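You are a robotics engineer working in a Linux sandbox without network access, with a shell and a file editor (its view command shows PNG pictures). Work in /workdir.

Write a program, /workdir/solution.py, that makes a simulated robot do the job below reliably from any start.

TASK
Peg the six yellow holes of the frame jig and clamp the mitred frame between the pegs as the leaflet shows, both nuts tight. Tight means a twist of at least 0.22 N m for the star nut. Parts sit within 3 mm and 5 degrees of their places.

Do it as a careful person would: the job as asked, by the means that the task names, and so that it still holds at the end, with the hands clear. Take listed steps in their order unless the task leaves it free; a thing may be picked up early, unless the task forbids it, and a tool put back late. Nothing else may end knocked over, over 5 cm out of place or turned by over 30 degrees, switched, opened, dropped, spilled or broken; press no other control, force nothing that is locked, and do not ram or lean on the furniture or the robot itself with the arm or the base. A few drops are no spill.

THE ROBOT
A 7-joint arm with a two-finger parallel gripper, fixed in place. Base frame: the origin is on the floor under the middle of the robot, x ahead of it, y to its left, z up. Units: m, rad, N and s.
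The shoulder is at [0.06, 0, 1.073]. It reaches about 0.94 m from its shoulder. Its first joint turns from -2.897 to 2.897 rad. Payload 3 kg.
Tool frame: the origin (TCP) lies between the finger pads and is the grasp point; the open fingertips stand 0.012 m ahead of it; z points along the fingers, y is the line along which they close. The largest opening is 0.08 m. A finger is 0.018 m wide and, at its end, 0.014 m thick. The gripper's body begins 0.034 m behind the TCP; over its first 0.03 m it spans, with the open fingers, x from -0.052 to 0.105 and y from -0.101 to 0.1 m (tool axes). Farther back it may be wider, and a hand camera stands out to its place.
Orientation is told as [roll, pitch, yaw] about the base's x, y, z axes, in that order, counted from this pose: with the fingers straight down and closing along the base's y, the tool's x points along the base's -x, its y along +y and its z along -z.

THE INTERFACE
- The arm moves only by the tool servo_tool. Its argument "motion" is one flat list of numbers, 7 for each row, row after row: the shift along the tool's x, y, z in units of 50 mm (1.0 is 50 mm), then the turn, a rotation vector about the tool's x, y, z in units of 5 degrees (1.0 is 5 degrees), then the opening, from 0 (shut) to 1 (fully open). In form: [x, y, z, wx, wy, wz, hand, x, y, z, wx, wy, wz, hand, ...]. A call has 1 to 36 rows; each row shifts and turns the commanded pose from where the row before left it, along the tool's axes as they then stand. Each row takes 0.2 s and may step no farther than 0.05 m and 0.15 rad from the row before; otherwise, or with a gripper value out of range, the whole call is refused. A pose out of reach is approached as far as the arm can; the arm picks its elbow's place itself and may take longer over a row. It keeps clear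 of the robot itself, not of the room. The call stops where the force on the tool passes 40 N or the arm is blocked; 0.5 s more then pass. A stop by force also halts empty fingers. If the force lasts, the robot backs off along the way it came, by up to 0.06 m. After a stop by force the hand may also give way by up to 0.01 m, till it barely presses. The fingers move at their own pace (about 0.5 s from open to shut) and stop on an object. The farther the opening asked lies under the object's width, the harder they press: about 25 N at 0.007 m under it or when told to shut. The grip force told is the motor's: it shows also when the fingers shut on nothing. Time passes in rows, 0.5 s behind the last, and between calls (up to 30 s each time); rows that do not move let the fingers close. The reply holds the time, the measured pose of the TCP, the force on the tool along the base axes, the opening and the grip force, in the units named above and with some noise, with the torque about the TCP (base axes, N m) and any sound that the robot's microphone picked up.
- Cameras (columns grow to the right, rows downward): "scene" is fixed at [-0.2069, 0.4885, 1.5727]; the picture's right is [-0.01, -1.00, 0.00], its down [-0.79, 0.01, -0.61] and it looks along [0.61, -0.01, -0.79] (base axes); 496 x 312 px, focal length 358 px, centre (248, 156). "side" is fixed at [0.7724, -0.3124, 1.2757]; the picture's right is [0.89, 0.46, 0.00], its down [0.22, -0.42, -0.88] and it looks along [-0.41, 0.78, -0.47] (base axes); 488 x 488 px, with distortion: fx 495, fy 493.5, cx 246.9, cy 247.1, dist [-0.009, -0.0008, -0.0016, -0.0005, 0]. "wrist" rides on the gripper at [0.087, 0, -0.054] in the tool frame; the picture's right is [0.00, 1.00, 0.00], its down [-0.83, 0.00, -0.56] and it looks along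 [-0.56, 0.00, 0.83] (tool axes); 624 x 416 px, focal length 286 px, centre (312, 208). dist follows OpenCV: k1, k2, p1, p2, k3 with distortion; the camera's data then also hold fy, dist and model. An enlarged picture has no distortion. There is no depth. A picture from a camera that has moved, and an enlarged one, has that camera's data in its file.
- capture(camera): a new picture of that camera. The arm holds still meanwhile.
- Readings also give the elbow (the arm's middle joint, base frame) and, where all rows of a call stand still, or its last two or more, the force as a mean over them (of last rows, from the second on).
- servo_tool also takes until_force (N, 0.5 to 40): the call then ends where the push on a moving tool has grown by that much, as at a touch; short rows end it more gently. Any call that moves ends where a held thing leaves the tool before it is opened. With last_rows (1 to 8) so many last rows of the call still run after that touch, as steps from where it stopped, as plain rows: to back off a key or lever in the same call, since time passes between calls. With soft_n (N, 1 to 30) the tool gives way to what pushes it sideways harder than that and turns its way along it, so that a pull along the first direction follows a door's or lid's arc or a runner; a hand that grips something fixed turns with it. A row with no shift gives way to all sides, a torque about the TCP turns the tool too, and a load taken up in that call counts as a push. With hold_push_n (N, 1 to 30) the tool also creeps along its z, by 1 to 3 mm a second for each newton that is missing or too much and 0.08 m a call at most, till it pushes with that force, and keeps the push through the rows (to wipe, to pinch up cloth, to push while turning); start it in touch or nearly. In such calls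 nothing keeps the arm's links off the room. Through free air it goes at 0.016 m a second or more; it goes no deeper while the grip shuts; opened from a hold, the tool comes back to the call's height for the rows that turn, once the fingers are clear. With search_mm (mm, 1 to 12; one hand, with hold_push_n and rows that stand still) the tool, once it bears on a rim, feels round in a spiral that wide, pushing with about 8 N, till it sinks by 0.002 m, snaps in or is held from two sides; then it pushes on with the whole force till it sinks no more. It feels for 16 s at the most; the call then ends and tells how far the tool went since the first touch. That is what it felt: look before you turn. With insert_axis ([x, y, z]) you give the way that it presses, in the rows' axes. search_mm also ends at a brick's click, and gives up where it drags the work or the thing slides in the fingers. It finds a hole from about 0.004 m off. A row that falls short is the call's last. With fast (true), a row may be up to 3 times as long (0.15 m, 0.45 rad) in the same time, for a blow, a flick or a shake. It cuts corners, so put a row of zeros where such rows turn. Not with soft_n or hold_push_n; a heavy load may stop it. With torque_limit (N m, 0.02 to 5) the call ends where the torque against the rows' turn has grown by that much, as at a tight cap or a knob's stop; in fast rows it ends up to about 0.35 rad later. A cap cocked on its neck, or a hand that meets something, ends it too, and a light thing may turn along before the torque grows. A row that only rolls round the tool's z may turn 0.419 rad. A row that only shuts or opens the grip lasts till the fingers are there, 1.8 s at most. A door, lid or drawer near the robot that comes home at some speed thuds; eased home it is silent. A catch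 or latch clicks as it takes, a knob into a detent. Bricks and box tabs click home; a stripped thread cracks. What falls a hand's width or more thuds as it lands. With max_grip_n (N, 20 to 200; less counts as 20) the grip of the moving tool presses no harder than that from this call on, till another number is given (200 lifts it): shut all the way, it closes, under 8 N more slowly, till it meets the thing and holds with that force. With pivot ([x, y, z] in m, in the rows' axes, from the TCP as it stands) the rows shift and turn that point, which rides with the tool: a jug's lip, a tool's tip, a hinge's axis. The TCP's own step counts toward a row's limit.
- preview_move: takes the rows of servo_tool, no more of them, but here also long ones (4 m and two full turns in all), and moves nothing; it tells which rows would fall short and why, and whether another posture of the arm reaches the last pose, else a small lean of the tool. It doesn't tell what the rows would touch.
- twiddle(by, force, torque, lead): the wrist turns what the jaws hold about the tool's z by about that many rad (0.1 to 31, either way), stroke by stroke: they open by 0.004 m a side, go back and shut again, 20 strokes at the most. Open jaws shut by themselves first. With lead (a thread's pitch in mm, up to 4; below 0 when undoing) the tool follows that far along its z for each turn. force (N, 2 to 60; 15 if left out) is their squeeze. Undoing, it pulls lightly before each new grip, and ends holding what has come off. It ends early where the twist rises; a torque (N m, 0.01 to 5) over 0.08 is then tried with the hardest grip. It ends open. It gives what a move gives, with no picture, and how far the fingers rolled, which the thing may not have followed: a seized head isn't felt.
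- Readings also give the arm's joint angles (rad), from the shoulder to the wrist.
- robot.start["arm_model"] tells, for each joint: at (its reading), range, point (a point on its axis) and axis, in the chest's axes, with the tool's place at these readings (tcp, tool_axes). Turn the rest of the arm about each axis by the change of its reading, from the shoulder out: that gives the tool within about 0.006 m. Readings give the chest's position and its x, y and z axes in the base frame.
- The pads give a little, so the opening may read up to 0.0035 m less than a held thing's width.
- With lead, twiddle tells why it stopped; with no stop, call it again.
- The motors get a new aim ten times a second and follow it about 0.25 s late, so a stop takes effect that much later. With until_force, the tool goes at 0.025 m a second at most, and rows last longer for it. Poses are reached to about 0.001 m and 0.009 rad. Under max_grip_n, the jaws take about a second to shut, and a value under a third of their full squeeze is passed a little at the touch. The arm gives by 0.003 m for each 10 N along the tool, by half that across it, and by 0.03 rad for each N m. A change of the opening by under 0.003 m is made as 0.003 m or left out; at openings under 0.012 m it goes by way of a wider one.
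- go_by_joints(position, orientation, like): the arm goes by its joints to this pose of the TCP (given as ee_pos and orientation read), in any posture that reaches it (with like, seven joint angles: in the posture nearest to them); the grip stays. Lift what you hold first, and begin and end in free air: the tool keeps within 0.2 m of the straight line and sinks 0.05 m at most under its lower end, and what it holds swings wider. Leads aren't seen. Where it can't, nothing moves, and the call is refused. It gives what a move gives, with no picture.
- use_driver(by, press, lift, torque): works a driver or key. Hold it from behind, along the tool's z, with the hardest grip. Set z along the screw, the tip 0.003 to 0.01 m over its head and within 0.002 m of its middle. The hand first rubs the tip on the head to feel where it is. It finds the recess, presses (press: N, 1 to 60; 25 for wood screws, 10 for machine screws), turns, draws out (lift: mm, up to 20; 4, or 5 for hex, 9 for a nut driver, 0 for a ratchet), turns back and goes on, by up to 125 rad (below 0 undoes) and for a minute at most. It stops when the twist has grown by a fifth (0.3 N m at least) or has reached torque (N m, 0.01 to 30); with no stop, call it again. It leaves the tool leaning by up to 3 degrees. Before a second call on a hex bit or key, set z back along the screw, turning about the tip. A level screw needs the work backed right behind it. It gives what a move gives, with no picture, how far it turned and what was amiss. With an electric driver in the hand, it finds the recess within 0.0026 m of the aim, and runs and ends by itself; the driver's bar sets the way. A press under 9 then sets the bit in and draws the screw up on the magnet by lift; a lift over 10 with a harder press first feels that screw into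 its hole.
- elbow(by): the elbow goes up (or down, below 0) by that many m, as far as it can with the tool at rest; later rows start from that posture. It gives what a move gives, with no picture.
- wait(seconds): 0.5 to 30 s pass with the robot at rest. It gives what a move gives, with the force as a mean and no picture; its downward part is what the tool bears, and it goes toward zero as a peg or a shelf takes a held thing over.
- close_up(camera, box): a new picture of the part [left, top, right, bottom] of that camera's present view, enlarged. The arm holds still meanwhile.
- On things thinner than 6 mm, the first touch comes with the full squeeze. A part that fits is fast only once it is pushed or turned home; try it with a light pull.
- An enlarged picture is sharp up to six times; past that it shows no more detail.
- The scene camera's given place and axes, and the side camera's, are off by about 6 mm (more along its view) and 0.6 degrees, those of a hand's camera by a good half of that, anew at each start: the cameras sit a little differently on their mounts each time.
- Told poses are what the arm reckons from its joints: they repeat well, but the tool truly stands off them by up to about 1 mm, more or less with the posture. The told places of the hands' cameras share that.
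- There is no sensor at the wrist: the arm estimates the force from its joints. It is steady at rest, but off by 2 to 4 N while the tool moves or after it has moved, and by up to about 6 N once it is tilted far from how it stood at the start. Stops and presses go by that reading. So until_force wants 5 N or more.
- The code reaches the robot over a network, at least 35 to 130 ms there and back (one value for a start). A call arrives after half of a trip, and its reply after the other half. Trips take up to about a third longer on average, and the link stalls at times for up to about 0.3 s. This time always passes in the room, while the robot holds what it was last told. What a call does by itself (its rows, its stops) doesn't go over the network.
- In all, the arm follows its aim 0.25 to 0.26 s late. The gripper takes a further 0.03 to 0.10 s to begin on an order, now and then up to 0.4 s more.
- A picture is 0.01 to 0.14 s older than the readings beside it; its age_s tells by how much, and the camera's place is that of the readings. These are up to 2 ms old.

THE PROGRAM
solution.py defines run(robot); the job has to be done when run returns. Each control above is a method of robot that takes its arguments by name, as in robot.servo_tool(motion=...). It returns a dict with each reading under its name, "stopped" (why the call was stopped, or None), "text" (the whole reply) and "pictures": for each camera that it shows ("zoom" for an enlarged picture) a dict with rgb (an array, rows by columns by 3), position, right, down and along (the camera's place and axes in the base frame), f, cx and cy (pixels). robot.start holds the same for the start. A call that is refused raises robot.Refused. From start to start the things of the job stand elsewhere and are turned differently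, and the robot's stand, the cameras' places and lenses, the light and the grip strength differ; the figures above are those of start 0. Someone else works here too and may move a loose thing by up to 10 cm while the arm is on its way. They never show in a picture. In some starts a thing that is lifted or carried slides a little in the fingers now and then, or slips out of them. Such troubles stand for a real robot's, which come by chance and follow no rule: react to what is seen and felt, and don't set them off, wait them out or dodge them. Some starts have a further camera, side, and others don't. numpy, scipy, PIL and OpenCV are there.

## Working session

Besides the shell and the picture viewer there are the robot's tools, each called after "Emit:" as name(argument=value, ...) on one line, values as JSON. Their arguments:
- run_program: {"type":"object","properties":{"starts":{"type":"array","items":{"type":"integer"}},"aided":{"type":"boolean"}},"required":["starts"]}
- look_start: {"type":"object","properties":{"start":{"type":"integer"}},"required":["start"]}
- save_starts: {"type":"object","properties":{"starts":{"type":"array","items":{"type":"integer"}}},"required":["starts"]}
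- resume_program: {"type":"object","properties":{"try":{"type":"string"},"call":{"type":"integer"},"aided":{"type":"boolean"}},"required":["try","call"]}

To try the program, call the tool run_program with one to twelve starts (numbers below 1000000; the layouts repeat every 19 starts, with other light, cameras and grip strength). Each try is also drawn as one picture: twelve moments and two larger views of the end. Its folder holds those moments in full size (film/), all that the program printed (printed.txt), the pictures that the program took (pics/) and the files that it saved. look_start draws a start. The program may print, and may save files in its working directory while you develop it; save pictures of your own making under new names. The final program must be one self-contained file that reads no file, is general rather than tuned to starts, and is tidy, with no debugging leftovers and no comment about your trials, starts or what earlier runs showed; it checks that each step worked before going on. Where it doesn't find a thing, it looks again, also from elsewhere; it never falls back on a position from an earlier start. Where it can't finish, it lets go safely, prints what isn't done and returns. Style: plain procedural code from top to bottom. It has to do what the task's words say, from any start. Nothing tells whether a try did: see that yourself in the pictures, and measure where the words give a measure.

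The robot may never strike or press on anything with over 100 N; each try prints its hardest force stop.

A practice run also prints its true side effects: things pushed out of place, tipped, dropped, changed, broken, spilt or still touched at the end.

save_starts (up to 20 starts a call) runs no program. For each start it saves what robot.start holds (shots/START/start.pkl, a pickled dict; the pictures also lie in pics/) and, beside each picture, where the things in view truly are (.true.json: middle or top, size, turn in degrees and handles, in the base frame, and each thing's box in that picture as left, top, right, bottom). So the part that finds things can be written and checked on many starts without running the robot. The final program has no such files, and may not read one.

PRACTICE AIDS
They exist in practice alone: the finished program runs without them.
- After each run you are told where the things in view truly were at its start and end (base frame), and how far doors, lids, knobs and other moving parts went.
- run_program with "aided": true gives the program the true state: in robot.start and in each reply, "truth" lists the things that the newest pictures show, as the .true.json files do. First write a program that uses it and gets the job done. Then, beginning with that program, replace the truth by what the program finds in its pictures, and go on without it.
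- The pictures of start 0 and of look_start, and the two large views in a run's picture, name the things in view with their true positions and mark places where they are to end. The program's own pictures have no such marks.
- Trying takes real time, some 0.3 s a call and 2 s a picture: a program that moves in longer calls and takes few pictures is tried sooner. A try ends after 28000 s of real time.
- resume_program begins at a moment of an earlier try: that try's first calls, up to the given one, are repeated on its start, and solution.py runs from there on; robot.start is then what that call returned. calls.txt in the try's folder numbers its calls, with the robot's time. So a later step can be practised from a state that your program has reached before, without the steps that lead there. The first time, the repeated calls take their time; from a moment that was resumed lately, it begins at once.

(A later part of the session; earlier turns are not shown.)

```bash
cd /workdir && cat src/h_plan.py src/h_stray.py
```

```text
# ---------------------------------------------------------------- room for the hand
# Heights on the map count from the top of the jig's plate.

def learn_rack():
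    """The pegs' rack, as a bar under the row of pegs."""
    row = np.array([part["frame"][:3, 3] for part in world["parts"] if part["kind"] == "peg"])
    if len(row) >= 2:
        along = np.linalg.svd(row[:, :2] - row[:, :2].mean(0))[2][0]
        bar = level_frame(*row[:, :2].mean(0), world["jig"][2, 3] - PLATE_HEIGHT, math.atan2(along[1], along[0]))
        ends = apply(inverse(bar), row)[:, 0]
        world["rack"] = apply(bar, box_corners((ends.min() - 0.024, ends.max() + 0.024), (-0.02, 0.02), (0, RACK_HEIGHT)))


def bench_outline(wood):
    """The bench on the map: what its bare wood spans, behind the straight front edge at which most of it begins."""
    rows, columns = np.indices(wood.shape)
    seen = wood.any(0)
    fronts = [wood.argmax(0)[seen] - slope * columns[0, seen] for slope in BENCH_SLOPES]
    _, slope, front = max(((np.abs(starts - start) < 1.5).sum(), slope, start)
                          for slope, starts in zip(BENCH_SLOPES, fronts) for start in starts[::5])
    wood = wood * (rows - slope * columns > front - 1.5)
    return fill(np.zeros_like(wood), np.argwhere(wood)[:, ::-1].astype(float))


def learn_clutter(views):
    """The bench, the leaflets that lean back at its rear, and how high other things can stand at most.

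    A thing can reach up to where some view sees the bare bench behind it.
    """
    grid, solids, states, kernel = cells(), known_solids() + rack_solids(), [], np.ones((3, 3), np.uint8)
    for view in views:
        warmth, _, brightness = (tints(view) - world["wood"]).transpose(2, 0, 1)
        dark_wood = cv2.morphologyEx(((warmth > 0.1) & (brightness < -0.5)).astype(np.uint8), cv2.MORPH_OPEN, np.ones((11, 11)))
        odd = (colour_map(view, "grey") > 0.5) | (dark_wood > 0)
        states.append(np.where(covered(view, solids, 4), 2, odd * (1 - 0.1 * (brightness > 0.3))).astype(np.float32))

    def state_at(height):
        points = apply(world["jig"], grid + [0, 0, height - PLATE_HEIGHT])
        return np.min([sample(state, project(view, points), 2) for view, state in zip(views, states)], 0)

    def things(state, where):
        return cv2.morphologyEx(((state > 0.5) & (state < 1.01) & where).astype(np.uint8), cv2.MORPH_OPEN, kernel) > 0

    ground = state_at(0)
    bench = bench_outline(cv2.morphologyEx((ground < 0.3).astype(np.uint8), cv2.MORPH_OPEN, kernel, iterations=5))
    blobs, count = ndimage.label(things(ground, grid[..., 1] > PLATE_HALF[1]))
    leaflets, clutter = np.zeros((2, *ground.shape), np.float32)
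    for blob in (blobs == label for label in range(1, count + 1)):
        if blob.sum() * CELL ** 2 > 0.006 and (ground[blob] < 0.95).mean() > 0.4:
            leaflets = np.maximum(leaflets, np.minimum(np.maximum.accumulate(blob, axis=0).cumsum(0) * CELL * LEAFLET_SLOPE, 0.27))
    standing = things(ground, ((bench > 0) | (grid[..., 1] > 0)) & (leaflets == 0))
    for height in np.arange(0.01, 0.27, 0.01):
        clutter[standing] = height
        state = state_at(height)
        standing &= state > 0.5
        if height < LOW_THINGS:
            standing |= things(state, grown(np.uint8(leaflets > 0), 16) + grown(1 - bench, 6) == 0)
    world.update(bench=bench, leaflets=leaflets, clutter=clutter)


def height_maps(without=None):
    """Fine maps of what stands about.

    They hold the heights of known things with a narrow and a wide margin, those of the clutter's foot and top,
    and how far the bare ground reaches round each cell.
    """
    size = tuple(np.round((MAP_HIGH - MAP_LOW) / FINE_CELL).astype(int))
    known, clutter = [cv2.warpAffine(world[name].astype(np.float32), np.eye(2, 3) * CELL / FINE_CELL, size) - PLATE_HEIGHT
                      for name in ("leaflets", "clutter")]
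    bench = cv2.resize(world["bench"], size, interpolation=cv2.INTER_NEAREST) > 0
    before_bench = (bench.cumsum(0) == 0) & bench.any(0)
    known[before_bench] = clutter[before_bench] = -0.2
    solids = np.full_like(known, -1)
    for solid in sorted([*known_solids(without), *rack_solids()], key=lambda solid: solid[:, 2].max()):
        fill(solids, to_map(solid) * CELL / FINE_CELL, solid[:, 2].max() - world["jig"][2, 3])
    known, clutter = np.maximum(known, solids), grown(clutter, 3)
    bare = bench & (np.maximum(known, clutter) < 0.002 - PLATE_HEIGHT)
    return dict(narrow=grown(known, 1), wide=grown(known, 6), foot=np.minimum(clutter, LOW_THINGS - PLATE_HEIGHT), top=clutter,
                ground=cv2.distanceTransform(bare.astype(np.uint8), cv2.DIST_L2, 5) * FINE_CELL)


def map_cells(points):
    limit = np.round((MAP_HIGH - MAP_LOW) / FINE_CELL) - 1
    return tuple(np.clip(to_map(points) * CELL / FINE_CELL, 0, limit).round().astype(int).T[::-1])


def room_round(points, maps):
    return maps["ground"][map_cells(points)].min()


def gaps(points, maps):
    """How high the lowest of these points is over each of the maps."""
    under, heights = map_cells(points), points[:, 2] - world["jig"][2, 3]
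    return {name: (heights - maps[name][under]).min() for name in ("narrow", "wide", "foot", "top")}


def hand_body():
    shell = box_surface((-0.021, 0.021), (-0.102, 0.102), (-0.105, -0.034), 0.006)
    shell[:, 0] *= np.interp(shell[:, 2], [-0.075, -0.034], [1.55, 1])
    wrist = [circle(0.055, z, 24) for z in np.arange(-0.26, -0.1, 0.015)]
    fittings = [box_surface(x, (-0.02, 0.02), (-0.09, z), 0.008)
                for x, z in (((-0.052, -0.028), -0.0435), ((0.03, 0.07), -0.058), ((0.07, 0.105), -0.044))]
    return np.concatenate([shell, *wrist, *fittings])


HAND_BODY = hand_body()
FINGER = box_surface((-0.009, 0.009), (0, 0.014), (-0.034, 0.012), 0.0045)
FINGER[:, :2] *= np.c_[np.interp(FINGER[:, 2], [-0.022, -0.005], [1.17, 1]), np.interp(FINGER[:, 2], [-0.022, -0.005], [1.85, 1])]


def hand_points(opening):
    finger = FINGER + [0, opening / 2, 0]
    return np.concatenate([HAND_BODY, finger, finger * [1, -1, 1]])


def crowding(points, maps):
    """A cost for points of the hand or of its load being here; infinite where they would hit a known thing."""
    gap = gaps(points, maps)
    if gap["narrow"] < 0.0015:
        return math.inf
    return 0.7 * (gap["wide"] < 0) + 3 * (gap["foot"] < 0) + 0.4 * (gap["top"] < 0) + 25 * max(0, -gap["top"])


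def pose_cost(tool, opening, maps):
    pose = tool_pose(tool)
    if not (reachable(pose) and reachable(raised(pose, HOVER))):
        return math.inf
    knocks = sum(np.linalg.norm((pose - other)[:2]) < 0.012 and np.linalg.norm((pose - other)[3:]) < 0.25 for other in world["knocks"])
    strain = 0.3 * (spare_reach(pose) < 0.02) + 0.2 * (spare_roll(pose) < 0.4) + 8 * max(0, 0.15 - spare_bend(pose)) ** 2
    return crowding(apply(tool, hand_points(opening)), maps) + strain + 2 * knocks


# ---------------------------------------------------------------- choosing grips
# A grip is the tool's frame in the frame of the part.

def seat_frames(kind):
    """The places of this kind of part in the jig's frame."""
    if kind == "peg":
        return [level_frame(x, y, 0.008, 0) for x, y in YELLOW_HOLES]
    if kind == "long tube":
        return [level_frame(0, -0.052, 0.01, 0), level_frame(0, 0.052, 0.01, math.pi)]
    if kind == "short tube":
        return [level_frame(0.077, 0, 0.01, math.pi / 2), level_frame(-0.077, 0, 0.01, -math.pi / 2)]
    return [level_frame(x, y, 0.028 if kind == "bridge" else 0.047, math.pi / 2) for x, y in STUDS]


def spins(kind):
    """The turns about its upright axis that leave a part looking the same."""
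    count = {"peg": 24, "nut": 6, "bridge": 2}.get(kind, 1)
    return [level_frame(0, 0, 0, 2 * math.pi * k / count) for k in range(count)]


def seated(kind):
    return [part for part in world["parts"] if part["kind"] == kind and part["seat"] is not None]


def free_seats(kind):
    return sorted(set(range(SHAPES[kind]["count"])) - {part["seat"] for part in seated(kind)})


def fingertip_drop(pitch):
    return 0.012 * math.cos(pitch) + 0.009 * abs(math.sin(pitch))


def upright(part):
    return part["frame"][2, 2] > 0.8


def tumbled(part):
    return part["kind"] in ROUND and not upright(part)


def footing(part):
    """The frame, in the part's own, from which it is gripped.

    Its z is that of the face that looks up; for a fallen round part it is level, with its x towards the part's top.
    """
    matrix = part["frame"]
    if part["kind"] not in ROUND:
        quarters = round(math.atan2(matrix[2, 1], matrix[2, 2]) / (math.pi / 2))
        return nudge([0, 0, 0, -quarters * math.pi / 2, 0, 0])
    if upright(part):
        return np.eye(4)
    along = matrix[:3, 2 if matrix[2, 2] > -0.95 else 0]
    return inverse(matrix) @ level_frame(*matrix[:3, 3], math.atan2(along[1], along[0]))


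def grip_width(kind, grip):
    return np.ptp(SHAPES[kind]["points"] @ grip[:3, 1])


def grips(part):
    """All ways to hold a part, each with its cost and whether it serves to seat the part or to set it upright."""
    kind, shape = part["kind"], SHAPES[part["kind"]]
    base = footing(part)
    heights = apply(inverse(base), shape["points"])[:, 2]
    steps = round(shape["span"] / 0.004)
    shifts, usual, shallowest = np.arange(-steps, steps + 1) * 0.004, heights.max() - GRIP_DEPTH[kind], heights.max() + 0.002
    turns = spins(kind if kind in ROUND and abs(base[2, 2]) > 0.95 else "bridge")
    if kind == "nut" and part.get("astray") and len(turns) > 2:
        turns = spins("peg")
    if tumbled(part):
        along = (shape["height"] / 2 - GRIP_DEPTH[kind]) * base[2, :3]
        shifts, usual = [along[0]], max(along[2], heights.max() - 0.026)
        shallowest = usual + 0.007
    depths = 1 if kind in ROUND and not part.get("astray") else 2
    for shift, turn, pitch, shallow in itertools.product(shifts, turns, PITCHES, range(depths)):
        height = max(shallowest if shallow else usual, heights.min() + fingertip_drop(pitch) + 0.003)
        grip = base @ frame([shift, 0, height]) @ turn @ tool_frame([0, 0, 0, 0, pitch, 0])
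        cost = (shift / 0.025) ** 2 + (pitch / 0.35) ** 2 + 0.1 * abs(pitch) + 0.9 * shallow
        if upright(part):
            end_unseen = apply(inverse(grip), shape["points"])[:, 0].max() > CAMERA_PLACE[0] + 0.01
            serves = abs(shift) <= SEATING_SHIFT[kind] and abs(pitch) <= SEATING_PITCH[kind] and not (shallow and kind in ROUND)
            yield grip, cost + 0.5 * end_unseen, serves
        elif kind in ROUND:
            serves = pitch > 0.75 and (base @ turn)[2, 0] > -0.1 and not shallow
            yield grip, 2 - 2 * pitch if serves else 1 + abs(pitch) + 0.5 * shallow, serves
        else:
            serves = -shift * turn[0, 0] > 0.034 and pitch <= 0
            yield grip, 50 * abs(abs(shift) - 0.044) + 2 * abs(pitch + 0.25) + shallow if serves else cost, serves


def pinches(part):
    """The ways to pinch a fallen round part from any side. It may turn as the fingers close, so they serve only to move it."""
    for turn in np.arange(24) * math.pi / 12:
        level = footing(part) @ level_frame(0, 0, 0, turn)
        points = apply(inverse(level), SHAPES[part["kind"]]["points"])
        low, middle = points.min(0), (points.min(0) + points.max(0)) / 2
        for aside, pitch, lift in itertools.product((0, -0.005, 0.005, -0.01, 0.01), (0, -0.25, 0.25, 0.55), (0, 0.009, 0.014)):
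            height = max(lift, low[2] + fingertip_drop(pitch) + 0.003)
            cost = 1.5 + abs(math.sin(turn)) + abs(math.sin(2 * turn)) + abs(pitch) + 70 * (abs(aside) + lift)
            yield level @ tool_frame([middle[0] + aside, middle[1], height, 0, pitch, 0]), cost, False


def seats_at_once(part):
    """Tells whether a part can go from where it lies to its seat in one grip."""
    return upright(part) or part["kind"] == "peg" and part["frame"][2, 2] > -0.3


def widest_opening(width, tool, maps):
    """The opening with which to come down round a part of this width, and the cost of that."""
    return min((pose_cost(tool, width + play, maps) + cost, width + play) for play, cost in ((0.016, 0), (0.010, 0.3), (0.005, 0.9)))[::-1]


def best_seat(kind, grip, maps):
    """The cost, the number and the frame (in the jig's) of the best free seat for a part that is held so."""
    options = []
    for seat in free_seats(kind)[:1 if kind == "peg" and grip[2, 2] < -0.85 else None]:
        for spin in spins(kind)[::2 if kind == "peg" else 1]:
            place = seat_frames(kind)[seat] @ spin
            tool = world["jig"] @ place @ grip
            swing = abs(tool_pose(tool)[5] - arm["aim"][5])
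            options.append((pose_cost(tool, SHAPES[kind]["width"] + RELEASE_PLAY, maps) + 0.03 * swing, seat, place))
    return min(options, key=lambda option: option[0])


def best_grip(part, maps, serving):
    """The cost, the grip and the opening of the best way to pick a part up, if need be of those that serve."""
    best, options = (math.inf, None, None), [*grips(part), *(pinches(part) if tumbled(part) and not serving else ())]
    for grip, cost, serves in sorted(options, key=lambda option: option[1]):
        if cost >= best[0]:
            break
        if serves or not serving:
            tool = part["frame"] @ grip
            opening, extra = widest_opening(grip_width(part["kind"], grip), tool, maps)
            roll, _, yaw = tool_pose(tool)[3:]
            cost += extra + 3 * roll ** 2 + 0.03 * abs(yaw - arm["aim"][5])
            if serving and seats_at_once(part) and cost < best[0]:
                cost += best_seat(part["kind"], grip, maps)[0]
            if cost < best[0]:
                best = cost, grip, opening
    return best


def rolling_frames(part, grip, maps):
    """The frames through which a long part is rolled from its side, with the held end out over the bench's edge.

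    The last is the one in which it then lies flat. Gives None if there is no room.
    """
    kind, shift, options = part["kind"], grip[0, 3], []
    points, opening = SHAPES[kind]["points"], grip_width(kind, grip) + 0.02
    for x, slant, way, out in itertools.product(np.arange(-0.3, 0.31, 0.025), (0, 0.3, -0.3, 0.55, -0.55), (1, -1), (0.015, 0.021)):
        edge = MAP_LOW[1] + CELL * world["bench"][:, round((x - MAP_LOW[0]) / CELL)].argmax()
        level = world["jig"] @ level_frame(x, edge - out, 0, slant - math.copysign(math.pi / 2, shift)) @ frame([-shift, 0, 0])
        frames = [level @ resting_frame(kind, turned([way * roll, 0, 0]) @ lie_of(part)) for roll in (*ROLLS, math.pi / 2)]
        frames[-1] = right_way_up(frames[-1])
        borne = abs(shift) * math.cos(slant) - out
        if borne > 0.013 and spare_roll(tool_pose(frames[0] @ grip)) > 1.4:
            tools = [frames[0] @ grip, frames[3] @ grip, frames[-2] @ grip, frames[-2] @ grip @ frame([0, 0, -0.035])]
            hand = apply(tools[-1], HAND_BODY)
            over_stand = hand[np.linalg.norm(hand[:, :2], axis=1) < STAND_RADIUS, 2] < frames[0][2, 3] + 0.02
            if not over_stand.any() and crowding(apply(frames[-1], points) + [0, 0, 0.003], maps) < 0.1:
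                cost = max(pose_cost(tool, opening, maps) for tool in tools) - 30 * min(borne, 0.025)
                options.append((cost + 0.5 * np.linalg.norm((frames[0] - part["frame"])[:3, 3]), frames))
    options = [(cost + best_grip(dict(kind=kind, frame=frames[-1]), maps, True)[0], frames)
               for cost, frames in sorted(options, key=lambda option: option[0])[:10] if cost < 3]
    return min(options, key=lambda option: option[0], default=(0, None))[1]


def right_way_up(matrix):
    """The upright frame of a long part that lies flat; upside down it looks the same."""
    return matrix if matrix[2, 2] > -0.5 else matrix @ nudge([0, 0, 0, 0, math.pi, 0])


def lie_of(part):
    """How a part is to be turned to rest on the bench with the same side up as now."""
    return footing(part)[:3, :3].T


def resting_spots(kind, rest, maps, near):
    """Frames on the bare bench for a part, the roomy ones first and of these the nearest."""
    options = []
    for x, y in itertools.product(np.arange(-0.4, 0.41, 0.025), np.arange(-0.2, 0.21, 0.025)):
        if room_round(apply(world["jig"], [[x, y, 0]]), maps) > 0.02:
            for yaw in np.arange(8) * math.pi / 4:
                matrix = world["jig"] @ level_frame(x, y, 0, yaw) @ rest
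                room = room_round(apply(matrix, SHAPES[kind]["points"]), maps)
                if room > 0.01:
                    options.append((np.linalg.norm(matrix[:2, 3] - near[:2]) - 12 * min(room, 0.035), matrix))
    return [matrix for _, matrix in sorted(options, key=lambda option: option[0])]


def drag_way(part, tool, maps, arrived):
    """The shifts, step by step, by which the tool can slide a part to where it has arrived, or None."""
    body = apply(part["frame"], SHAPES[part["kind"]]["points"])
    axes = turned([0, 0, heading(part["frame"])])[:, :2] * 0.01
    queue, done = [(0, [(0, 0)], room_round(body, maps))], {(0, 0)}
    while queue:
        cost, way, room = heapq.heappop(queue)
        if len(way) > 2 and room > 0.008 and all(arrived(frame(axes @ cell) @ part["frame"]) for cell in way[-2:]):
            return [axes @ cell for cell in way]
        for step in itertools.product((-1, 0, 1), repeat=2):
            cell = way[-1][0] + step[0], way[-1][1] + step[1]
            if cell not in done and math.hypot(*cell) < 35:
                done.add(cell)
                new_room = room_round(body + axes @ cell, maps)
                if new_room >= min(room, 0.005):
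                    extra = pose_cost(frame(axes @ cell) @ tool, DRAG_OPENING, maps) + 0.02 / (new_room + 0.002)
                    if extra < math.inf:
                        heapq.heappush(queue, (cost + math.hypot(*step) * (1 + extra), way + [cell], new_room))
    return None


def best_drag(part, maps):
    """The tool's frames for sliding a long part by its top to where it can be gripped, or None."""
    kind = part["kind"]
    top = level_frame(*part["frame"][:2, 3], top_of(kind, part["frame"])[:, 2].max(), heading(part["frame"]))
    presses = [top @ tool_frame([0, 0, fingertip_drop(pitch), 0, pitch, yaw])
               for pitch in (0, 0.3, -0.2, 0.5) for yaw in (math.pi / 2, -math.pi / 2)]
    presses = [tool for tool in presses if pose_cost(tool, DRAG_OPENING, maps) < 3]
    plain = sorted(grips(part), key=lambda option: option[1])
    for choice, limit in (([grip for grip, _, fit in plain if fit][:12], 0.5), ([grip for grip, _, _ in plain[::7]], 1.1)):
        for tool in presses[:3] if choice else []:
            way = drag_way(part, tool, maps, lambda matrix: any(
                pose_cost(matrix @ grip, SHAPES[kind]["width"] + 0.016, maps) < limit for grip in choice))
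            if way:
                return [frame(shift) @ tool for shift in way]
    return None


# ---------------------------------------------------------------- finding a part that has fallen on other things

def edge_nearness(view):
    """For each of twelve directions, how near each pixel is to an edge that runs that way."""
    if "nearness" not in view:
        image = cv2.GaussianBlur(edge_image(view), (0, 0), 0.9)
        light = image[..., :1] + 0.02
        across, down = [np.int16(cv2.Sobel(image, -1, *order) / light * 500) for order in ((1, 0), (0, 1))]
        edges = cv2.Canny(across, down, 160, 320, L2gradient=True) > 0
        angle = np.angle(((down - 1j * across) ** 2).sum(2)) / 2
        hidden, maps = covered(view, []) > 0, []
        for direction in np.arange(12) * math.pi / 12:
            distance = cv2.distanceTransform(np.uint8(~edges | (np.abs(wrap(angle - direction, math.pi)) > 0.3)), cv2.DIST_L2, 3)
            maps.append(np.where(hidden, 0.4, np.exp(-(distance / 3) ** 2)))
        view["nearness"] = np.array(maps, np.float16)
    return view["nearness"]


def edge_match(view, kind, rotation, places):
    """How well the edges of a part so turned would lie on those in the view, at each of these places."""
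    matrix = frame(places.mean(0), rotation)
    edges = edges_of(kind)(view, matrix)
    edges = edges[np.linspace(0, len(edges) - 1, 30).astype(int)]
    ways = project(view, apply(matrix, edges[:, :3] + 1e-4 * edges[:, 3:6])) - project(view, apply(matrix, edges[:, :3]))
    directions = np.round(np.angle(ways @ [1, 1j]) * 12 / math.pi).astype(int) % 12
    local = np.float32(apply(inverse(view["camera"]), places))[:, None] + np.float32(edges[:, :3] @ rotation.T @ view["camera"][:3, :3])
    nearness = edge_nearness(view)
    columns, rows = [np.clip(local[..., k] / local[..., 2] * view["f"] + view["centre"][k] + 0.5, 0, size - 1).astype(int)
                     for k, size in enumerate(nearness.shape[:0:-1])]
    return nearness[directions, rows, columns].mean(1, np.float32)


def ground_map(without=None):
    """The heights of the known things on which a part can come to rest, with the plate's holes."""
    heights = np.full(np.round((MAP_HIGH - MAP_LOW) / FINE_CELL).astype(int)[::-1], -PLATE_HEIGHT, np.float32)
    plate, feet, *solids = *known_solids(without), *rack_solids()
    holes = [apply(world["jig"], circle(HOLE_RADIUS, -0.02, 16, hole)) for hole in np.r_[PLAIN_HOLES, YELLOW_HOLES]]
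    for solid in [feet, plate, *holes, *sorted(solids, key=lambda solid: solid[:, 2].max())]:
        fill(heights, to_map(solid) * CELL / FINE_CELL, solid[:, 2].max() - world["jig"][2, 3])
    return cv2.erode(heights, cv2.getStructuringElement(cv2.MORPH_ELLIPSE, (5, 5)))


def novelty_map():
    """For each cell of the map, how surely something new rests there."""
    grid = cells()
    ground = ground_map()[map_cells(apply(world["jig"], grid).reshape(-1, 3))].reshape(grid.shape[:2])
    layers = [cv2.blur(novelty(apply(world["jig"], grid + [0, 0, z])), (6, 6)) * (np.abs(z - ground - 0.02) < 0.016)
              for z in np.arange(0.01, 0.1, 0.008) - PLATE_HEIGHT]
    open_bench = (grown(1 - world["bench"], 5) == 0) & (world["leaflets"] < 0.03) & (np.abs(grid[..., 0]) < PART_RANGE)
    return np.max(layers, 0) * open_bench


def fallen_poses(kind, point):
    """The ways in which a part can rest round a point: rotations, each with the places where it can be turned so."""
    steps = np.arange(-120, 121, 3)
    row, column = [int(index[0]) + 220 for index in map_cells(point[None])]
    ground = np.pad(ground_map(), 220, "edge")
    level = np.dstack(np.meshgrid(column + steps - 220, row + steps - 220)) * FINE_CELL + MAP_LOW
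    points = SHAPES[kind]["points"]
    points = points[np.unique(np.round(points / [0.007 if kind in ROUND else 0.01, 0.008, 0.008]), axis=0, return_index=True)[1]]

    def resting(rotation):
        return np.max([ground[row + round(y / FINE_CELL) - 120:, column + round(x / FINE_CELL) - 120:][:241:3, :241:3] - z
                       for x, y, z in points @ rotation.T], 0)

    def places(heights, where):
        return apply(world["jig"], np.dstack([level, heights])[where])

    if kind in ROUND:
        for tilt in np.radians(np.arange(0, 181, 15)):
            for yaw in np.linspace(0, 2 * math.pi, max(1, round(20 * math.sin(tilt))), endpoint=False):
                rotation = turned([0, 0, yaw]) @ turned([0, tilt, 0])
                heights = resting(rotation)
                yield world["jig"][:3, :3] @ rotation, places(heights, heights < 0.07)
        return
    for yaw in np.radians(np.arange(0, 180, 4)):
        rotations = [turned([0, 0, yaw]) @ turned([0, tilt, 0]) for tilt in np.radians(np.arange(-55, 56, 5))]
        heights = np.array([resting(rotation) for rotation in rotations])
        for rotation, height, lowest in zip(rotations, heights, heights < heights.min(0) + 0.001):
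            for quarters in range(2 if kind == "bridge" else 4) if lowest.any() else ():
                yield world["jig"][:3, :3] @ rotation @ turned([quarters * math.pi / 2, 0, 0]), places(height, lowest)


def squared(kind, matrix):
    """The frame of a long part without its roll, which the pictures tell badly and the closing fingers take out."""
    face = matrix @ footing(dict(kind=kind, frame=matrix)) @ frame([0, 0, SHAPES[kind]["height"] / 2])
    return right_way_up(face @ nudge([0, 0, 0, -math.atan2(face[2, 1], face[2, 2]), 0, 0]) @ inverse(face) @ matrix)


def judge_fallen(views, kind, guess, ground):
    """Fit a part that may lie any way. Gives how well the views and its resting bear it out, from 0 to 1, and its frame."""
    def over_ground(points):
        return points[:, 2] - world["jig"][2, 3] - ground[map_cells(points)]

    def in_sight(view, points):
        way = view["camera"][:3, 3] - points
        steps = points + way / way[:, 2:] * np.arange(0.004, 0.09, 0.004)[:, None, None]
        return (over_ground(steps.reshape(-1, 3)) > 0).reshape(-1, len(points)).all(0)

    about, spread = guess, [0.005] * 3 + [0.2, 0.2, 1e-6 if kind == "peg" else 0.2]
    if len(views) == 1:
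        about, spread = frame(guess[:3, 3]), [0.002, 0.002, 0.0001, 1e-6, 1e-6, 1e-6]
    matrix, support, samples = fit_part(views, kind, guess, about, spread, (6, 3, 2), in_sight=in_sight)
    if kind not in ROUND:
        support = (2 * support + fit_part(views, kind, matrix, matrix, [1e-6] * 6, (2,), lengthwise=0, in_sight=in_sight)[1]) / 3
    heights, core = [over_ground(apply(matrix, SHAPES[kind]["points"] * scale)) for scale in (1, 0.55)]
    afloat, buried = np.clip(40 * (heights.min() - 0.002), 0, 0.15), ((heights < -0.004) | (core < -0.004)).mean() > 0.5
    return support * min(1, samples / 50) - afloat - buried, matrix if kind in ROUND else squared(kind, matrix)


def fallen_sighting(views, kind, point, novel):
    """The merit and the frame of the likeliest way in which a missing part of this kind rests near a point.

    Places that the map novel marks are preferred.
    """
    guesses, tried, ground, found = [], [], ground_map(), []
    for rotation, places in fallen_poses(kind, point):
        scores = sample(novel, to_map(places))
        for view, keep in zip(views, (1500, 300, 60, 20, 8)):
            scores = scores + edge_match(view, kind, rotation, places)
            best = np.argsort(-scores)[:keep]
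            scores, places = scores[best], places[best]
        guesses += [(score, frame(place, rotation)) for score, place in zip(scores[:8], places)]
    for _, guess in sorted(guesses, key=lambda entry: -entry[0]):
        if len(tried) < 25 and all(displacement(kind, guess, other) > 0.008 for other in tried):
            tried.append(guess)
    seats = [world["jig"] @ seat_frames(kind)[seat] for seat in free_seats(kind)]
    if kind == "bridge":
        seats = [seat @ level_frame(0, 0, 0, turn) for seat in seats for turn in np.arange(-0.6, 0.61, 0.1)]
    for guess in tried + [frame([0, 0, THREAD_RUN * (kind == "nut")]) @ seat for seat in seats]:
        merit, matrix = judge_fallen(views, kind, guess, ground)
        found.append((tempered(merit, kind, matrix), matrix))
    return max(found, key=lambda entry: entry[0])
```

```bash
cd /workdir && cat src/i_look.py
```

```text
# ---------------------------------------------------------------- going about the bench

def forget(part):
    world["parts"] = [other for other in world["parts"] if other is not part]


def give_up_on(part):
    """Forget a part that was not as it seemed, and trust later sightings at its place less."""
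    world["doubts"].append(part["frame"][:3, 3])
    forget(part)


def check_hold():
    part = arm["held"]
    if part and arm["opening"] < EMPTY_GRIP:
        arm["held"] = None
        forget(part)
        raise Trouble(f"the {part['kind']} slipped out of the fingers")


def go(*goals, **options):
    """A move that must not meet anything."""
    arrived = move(*goals, **options)
    if not arrived and not arm["reply"]["stopped"] and np.linalg.norm((arm["pose"] - goals[-1])[:3]) < 0.02:
        arrived = move(goals[-1], rest=1)
    if not arrived:
        move(rest=2)
    check_hold()
    if not arrived:
        world["knocks"].append(np.array(goals[-1]))
        raise Trouble("the arm did not get through")


def way_cost(way, points, maps):
    """A cost for passing close to things, for straining the arm, and for carrying a part near the bench's edge."""
    cost = 0
    for start, goal in zip(way, way[1:]):
        count = math.ceil(max(np.linalg.norm((goal - start)[:3]) / 0.015, np.linalg.norm((goal - start)[3:]) / 0.12))
        for pose in np.linspace(start, goal, count + 1)[:-1]:
            gap = gaps(apply(tool_frame(pose), points), maps)
            cost += 60 * max(0, 0.014 - gap["wide"]) + 6 * max(0, 0.005 - gap["top"])
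            cost += (spare_reach(pose) < 0.004) + 0.2 * max(0, 0.35 - spare_bend(pose))
            if arm["held"]:
                cost += 0.1 * (sample(world["bench"], to_map(pose[:3] + circle(0.05))) == 0).mean()
    return cost


def right_the_arm():
    """As the arm works its elbow drifts sideways, and it may wind itself round the shoulder or the wrist. Undo that."""
    robot, (_, lift, lean, _, twist, *_) = arm["robot"], arm["reply"]["joint angles"]
    if abs(math.sin(lift) * math.sin(lean)) > ELBOW_LEAN and abs(twist) < WOUND_UP:
        note(robot.elbow(by=0.2))
    if np.abs(arm["reply"]["joint angles"])[[2, 4]].max() > WOUND_UP:
        place = apply(world["jig"], [0, -0.04, 0.22])
        pose, hinge = np.r_[place, 0, 0, azimuth(place)], level_frame(*arm["shoulder"], azimuth(arm["aim"]))
        swing = max(0, place[2] - 0.05 - arm["aim"][2]) / np.linalg.norm((arm["aim"][:3] - arm["shoulder"])[:2])
        move(tool_pose(hinge @ nudge([0, 0, 0, 0, -0.85 * swing, 0]) @ inverse(hinge) @ tool_frame(arm["aim"]), arm["aim"][5]))
        if abs(twist) < WOUND_UP:
            move(pose)
            note(robot.elbow(by=0.2))
        with contextlib.suppress(robot.Refused):
            note(robot.go_by_joints(position=place.tolist(), orientation=pose[3:].tolist(),
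                                    like=[azimuth(place), 0, 0, 2, 0, 1, 0]))
        arm["aim"] = arm["pose"].copy()
    check_hold()


def travel(goal, hand=None):
    """Go to a pose over what stands on the bench: as low as is safe, and drawn back from the leaflet if need be."""
    right_the_arm()
    start, maps, part = arm["aim"], height_maps(), arm["held"]
    points = hand_points(max(arm["opening"], hand or 0))
    if part:
        points = np.r_[points, apply(inverse(part["grip"]), SHAPES[part["kind"]]["points"] - [0, 0, 0.006])]
    best = math.inf, None
    for height, pull in itertools.product((0, 0.06, 0.075, 0.09, 0.105, 0.13, 0.17, 0.23), (0, 0.06, 0.14)):
        ends = [at_height(pose, max(pose[2], world["jig"][2, 3] + height)) for pose in (start, goal)]
        back = np.r_[-pull * world["jig"][:3, 1], 0, 0, 0]
        way = [ends[0], ends[0] + back, ends[1] + back, ends[1]] if pull else ends
        cost = 2 * (height + pull)
        if cost < best[0]:
            best = min(best, (cost + way_cost(way, points, maps), way), key=lambda option: option[0])
    way = [*best[1], goal]
    corners = [pose for before, pose in zip([start, *way], way) if np.abs(pose - before).max() > 1e-4] or [goal]
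    go(*np.repeat(corners, 2, axis=0), hand=hand)


# ---------------------------------------------------------------- looking about

def first_sight():
    """A rough frame of the jig: from the first pictures, or else from views round the robot."""
    views = [view_of(picture, camera == "wrist") for camera, picture in arm["robot"].start["pictures"].items()]
    start = arm["aim"].copy()
    for swing in (0, 0.45, 0.9, 0.2, -0.45, -0.9, None):
        jig, rings = max(map(jig_from_rings, views), key=lambda sight: sight[1])
        if rings >= 4:
            return jig
        if swing is not None:
            bearing = azimuth(start) + swing
            place = arm["shoulder"][:2] + 0.45 * np.array([math.cos(bearing), math.sin(bearing)])
            go(np.r_[place, start[2], 0, 0, bearing], rest=1)
            views = [capture(), capture("scene")]
    raise Trouble("the jig is nowhere to be seen")


def survey_views(jig, aside, carry):
    """Pictures of the jig and of the bench round it; aside turns each view by that angle."""
    views = []
    for x, y, distance, turn, pitch in SURVEY:
        pose = viewpoint(apply(jig, [x, y, -0.03]), distance, heading(jig) + math.pi / 2 + turn + aside,
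                         np.arange(pitch, -0.4, -0.1))
        if pose is not None:
            carry(pose, hand=FULL_OPENING)
            views.append(capture())
    return views


def survey():
    """Find the jig, the true seat of the hand camera, the parts, and what else stands about."""
    def straight(pose, hand):
        go(pose, hand=hand, rest=1)

    jig, seen = first_sight(), []
    for aside in (0, 0.15, -0.15):
        if len(seen) < 3:
            views = survey_views(jig, aside, straight)
            seen += jig_traces(views, jig)
    if len(seen) < 3:
        raise Trouble("the jig does not show clearly in the hand camera")
    jig, arm["mount"] = calibrate(seen, jig)
    for view in views:
        view["camera"] = view["told"] @ arm["mount"]
    world.update(jig=jig, parts=[])
    learn_wood(views)
    find_parts(views, 0.8, False)
    for aside, least in ((0.3, 0.77), (-0.3, 0.68)):
        if any(map(missing, SHAPES)):
            views = survey_views(jig, aside, straight)
            review(views, least, False)
    learn_rack()
    learn_clutter(views)
    parts = known_solids()[len(jig_solids(jig)):]
    world["first_survey"] = [kept(view, parts=covered(view, parts, 4)) for view in views]


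def confirm(part, views, within=0.02):
    """Bring the frame of a resting part up to date. Tells whether the views show it within this way of where it was."""
    if part["astray"]:
        merit, matrix = judge_fallen(views, part["kind"], part["frame"], ground_map(part))
    else:
        merit, matrix = judge(views, part["kind"], part["frame"], known_solids(part), (8, 4, 2))
    there = merit > (FAINT if part["astray"] else LIKELY) and np.linalg.norm((matrix - part["frame"])[:3, 3]) < within
    if there:
        part["frame"] = matrix
    return there


def review(views, least, toppled=True):
    """Forget the loose parts that are not where they were, and find the missing ones."""
    for part in world["parts"]:
        near = views_of(views, part["frame"]) if part["seat"] is None else []
        if near and likeness(near, part["kind"], part["frame"], known_solids(part))[1] > 0.6 and not confirm(part, near):
            forget(part)
    find_parts(views, least, toppled)


def views_round(point, distance, count):
    """Pictures of a place from up to this many sides."""
    maps, options, views = height_maps(), [], []
    for turn in (0, 0.9, -0.9, 1.6, -1.6):
        pose = viewpoint(point, distance, azimuth(point) + turn, np.arange(0.35, -0.4, -0.1))
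        if pose is not None:
            options.append((crowding(apply(tool_frame(raised(pose, -0.02)), hand_points(FULL_OPENING)), maps) + 0.1 * abs(turn), pose))
    for cost, pose in sorted(options, key=lambda option: option[0])[:count]:
        if cost < 2:
            travel(pose, FULL_OPENING)
            views.append(capture())
    return views


def adopt(sighted, least):
    """Add to the known parts the best of these sightings that have this merit, as far as their kind is missing."""
    for merit, part in sorted(sighted, key=lambda entry: -entry[0]):
        if merit > least and missing(part["kind"]) and not any(
                np.linalg.norm((part["frame"] - other["frame"])[:3, 3]) < 0.012 for other in world["parts"]):
            world["parts"].append(part)


def survey_again():
    """Take the first survey's pictures anew, note in each what has changed, and review the parts."""
    views = []
    for before in world["first_survey"]:
        travel(tool_pose(before["tool"]), FULL_OPENING)
        views.append(capture())
        world["second_survey"].append(kept(views[-1], change=changes(views[-1], before)))
    review(views, 0.8)


def look_for_fallen(point):
    """Look from all sides at the places that have changed since the first survey, those near the point first."""
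    novel, grid, sighted = novelty_map(), apply(world["jig"], cells()), []
    promise = novel - 0.3 * np.linalg.norm(grid[..., :2] - point[:2], axis=2)
    for _ in range(4):
        if any(map(missing, SHAPES)) and promise.max() > 0.4:
            place = grid[np.unravel_index(promise.argmax(), promise.shape)]
            promise[np.linalg.norm(grid - place, axis=2) < 0.07] = 0
            views = views_round(place - [0, 0, 0.01], 0.27, 5)
            find_parts(views, 0.8, True)
            for kind in filter(missing, SHAPES) if len(views) > 1 else ():
                merit, matrix = fallen_sighting(views, kind, place, novel)
                sighted.append((merit, dict(kind=kind, frame=matrix, seat=None, astray=True)))
            adopt(sighted, CLEAR)
            find_parts(views, LIKELY, True)
    adopt(sighted, FAINT + 0.08)


def look_again(point):
    """Look over the bench near a point. While a part is missing, look for what has changed, and then from new sides."""
    world["second_survey"] = []
    review(views_round(np.r_[point[:2], world["jig"][2, 3] - 0.03], 0.3, 3), SURE)
    if any(map(missing, SHAPES)):
        survey_again()
    if any(map(missing, SHAPES)):
        look_for_fallen(point)
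    world["second_survey"] = []
    for aside in (-0.3, 0.3):
        if any(map(missing, SHAPES)):
            review(survey_views(world["jig"], aside, travel), 0.75)


def look_at_hold(part):
    """See how the part sits in the fingers. Gives the jig's frame as the same picture shows it."""
    view, kind = capture(), part["kind"]
    expected, tube = view["tool"] @ inverse(part["grip"]), kind.endswith("tube")

    def fit(start, spread, lengthwise=1.0):
        about = view["tool"] @ nudge(start)
        matrix, support, _ = fit_part([view], kind, about @ inverse(part["grip"]), about, spread, (7, 4, 2), (), lengthwise)
        ends = end_support([view], kind, matrix, ()) if tube else None
        return support if ends is None else (2 * support + ends) / 3, matrix

    def slid(x, z, pitch):
        merit, matrix = fit([x, 0, z, 0, pitch, 0], [0.003, 0.0004, 0.003, 0.003, 0.05, 0.003])
        return merit - 3 * displacement(kind, matrix, expected), matrix

    merit, matrix = fit(np.zeros(6), [0.0012, 0.0004, 0.0008, 0.003, 0.01, 0.003], 0.005 if tube else 1)
    merit = slid(0, 0, 0)[0] if tube else merit
    if merit < 0.75:
        starts = itertools.product((0, -0.006, 0.006, -0.012, 0.012), (0, 0.006), (0, -0.12, 0.12, -0.25, 0.25))
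        best, moved = max(itertools.starmap(slid, starts), key=lambda entry: entry[0])
        if best > max(merit + 0.08, 0.6):
            matrix = moved
    part["grip"] = inverse(matrix) @ view["tool"]
    return jig_in(view, solids_of(kind, matrix))


def jig_in(view, solids):
    """The jig's frame as one picture shows it; it differs a little with the arm's posture."""
    spread = [0.001] * 3 + [0.002] * 3
    jig, support, samples = fit_shape([view], world["jig"], jig_edges, spread, (5, 3, 2), known_solids()[2:] + solids)
    return jig if support * samples > 25 else world["jig"]


def displacement(kind, one, other):
    """How far the farthest point of a part lies from itself in two frames."""
    points = SHAPES[kind]["points"]
    return np.linalg.norm(apply(one, points) - apply(other, points), axis=1).max()
```

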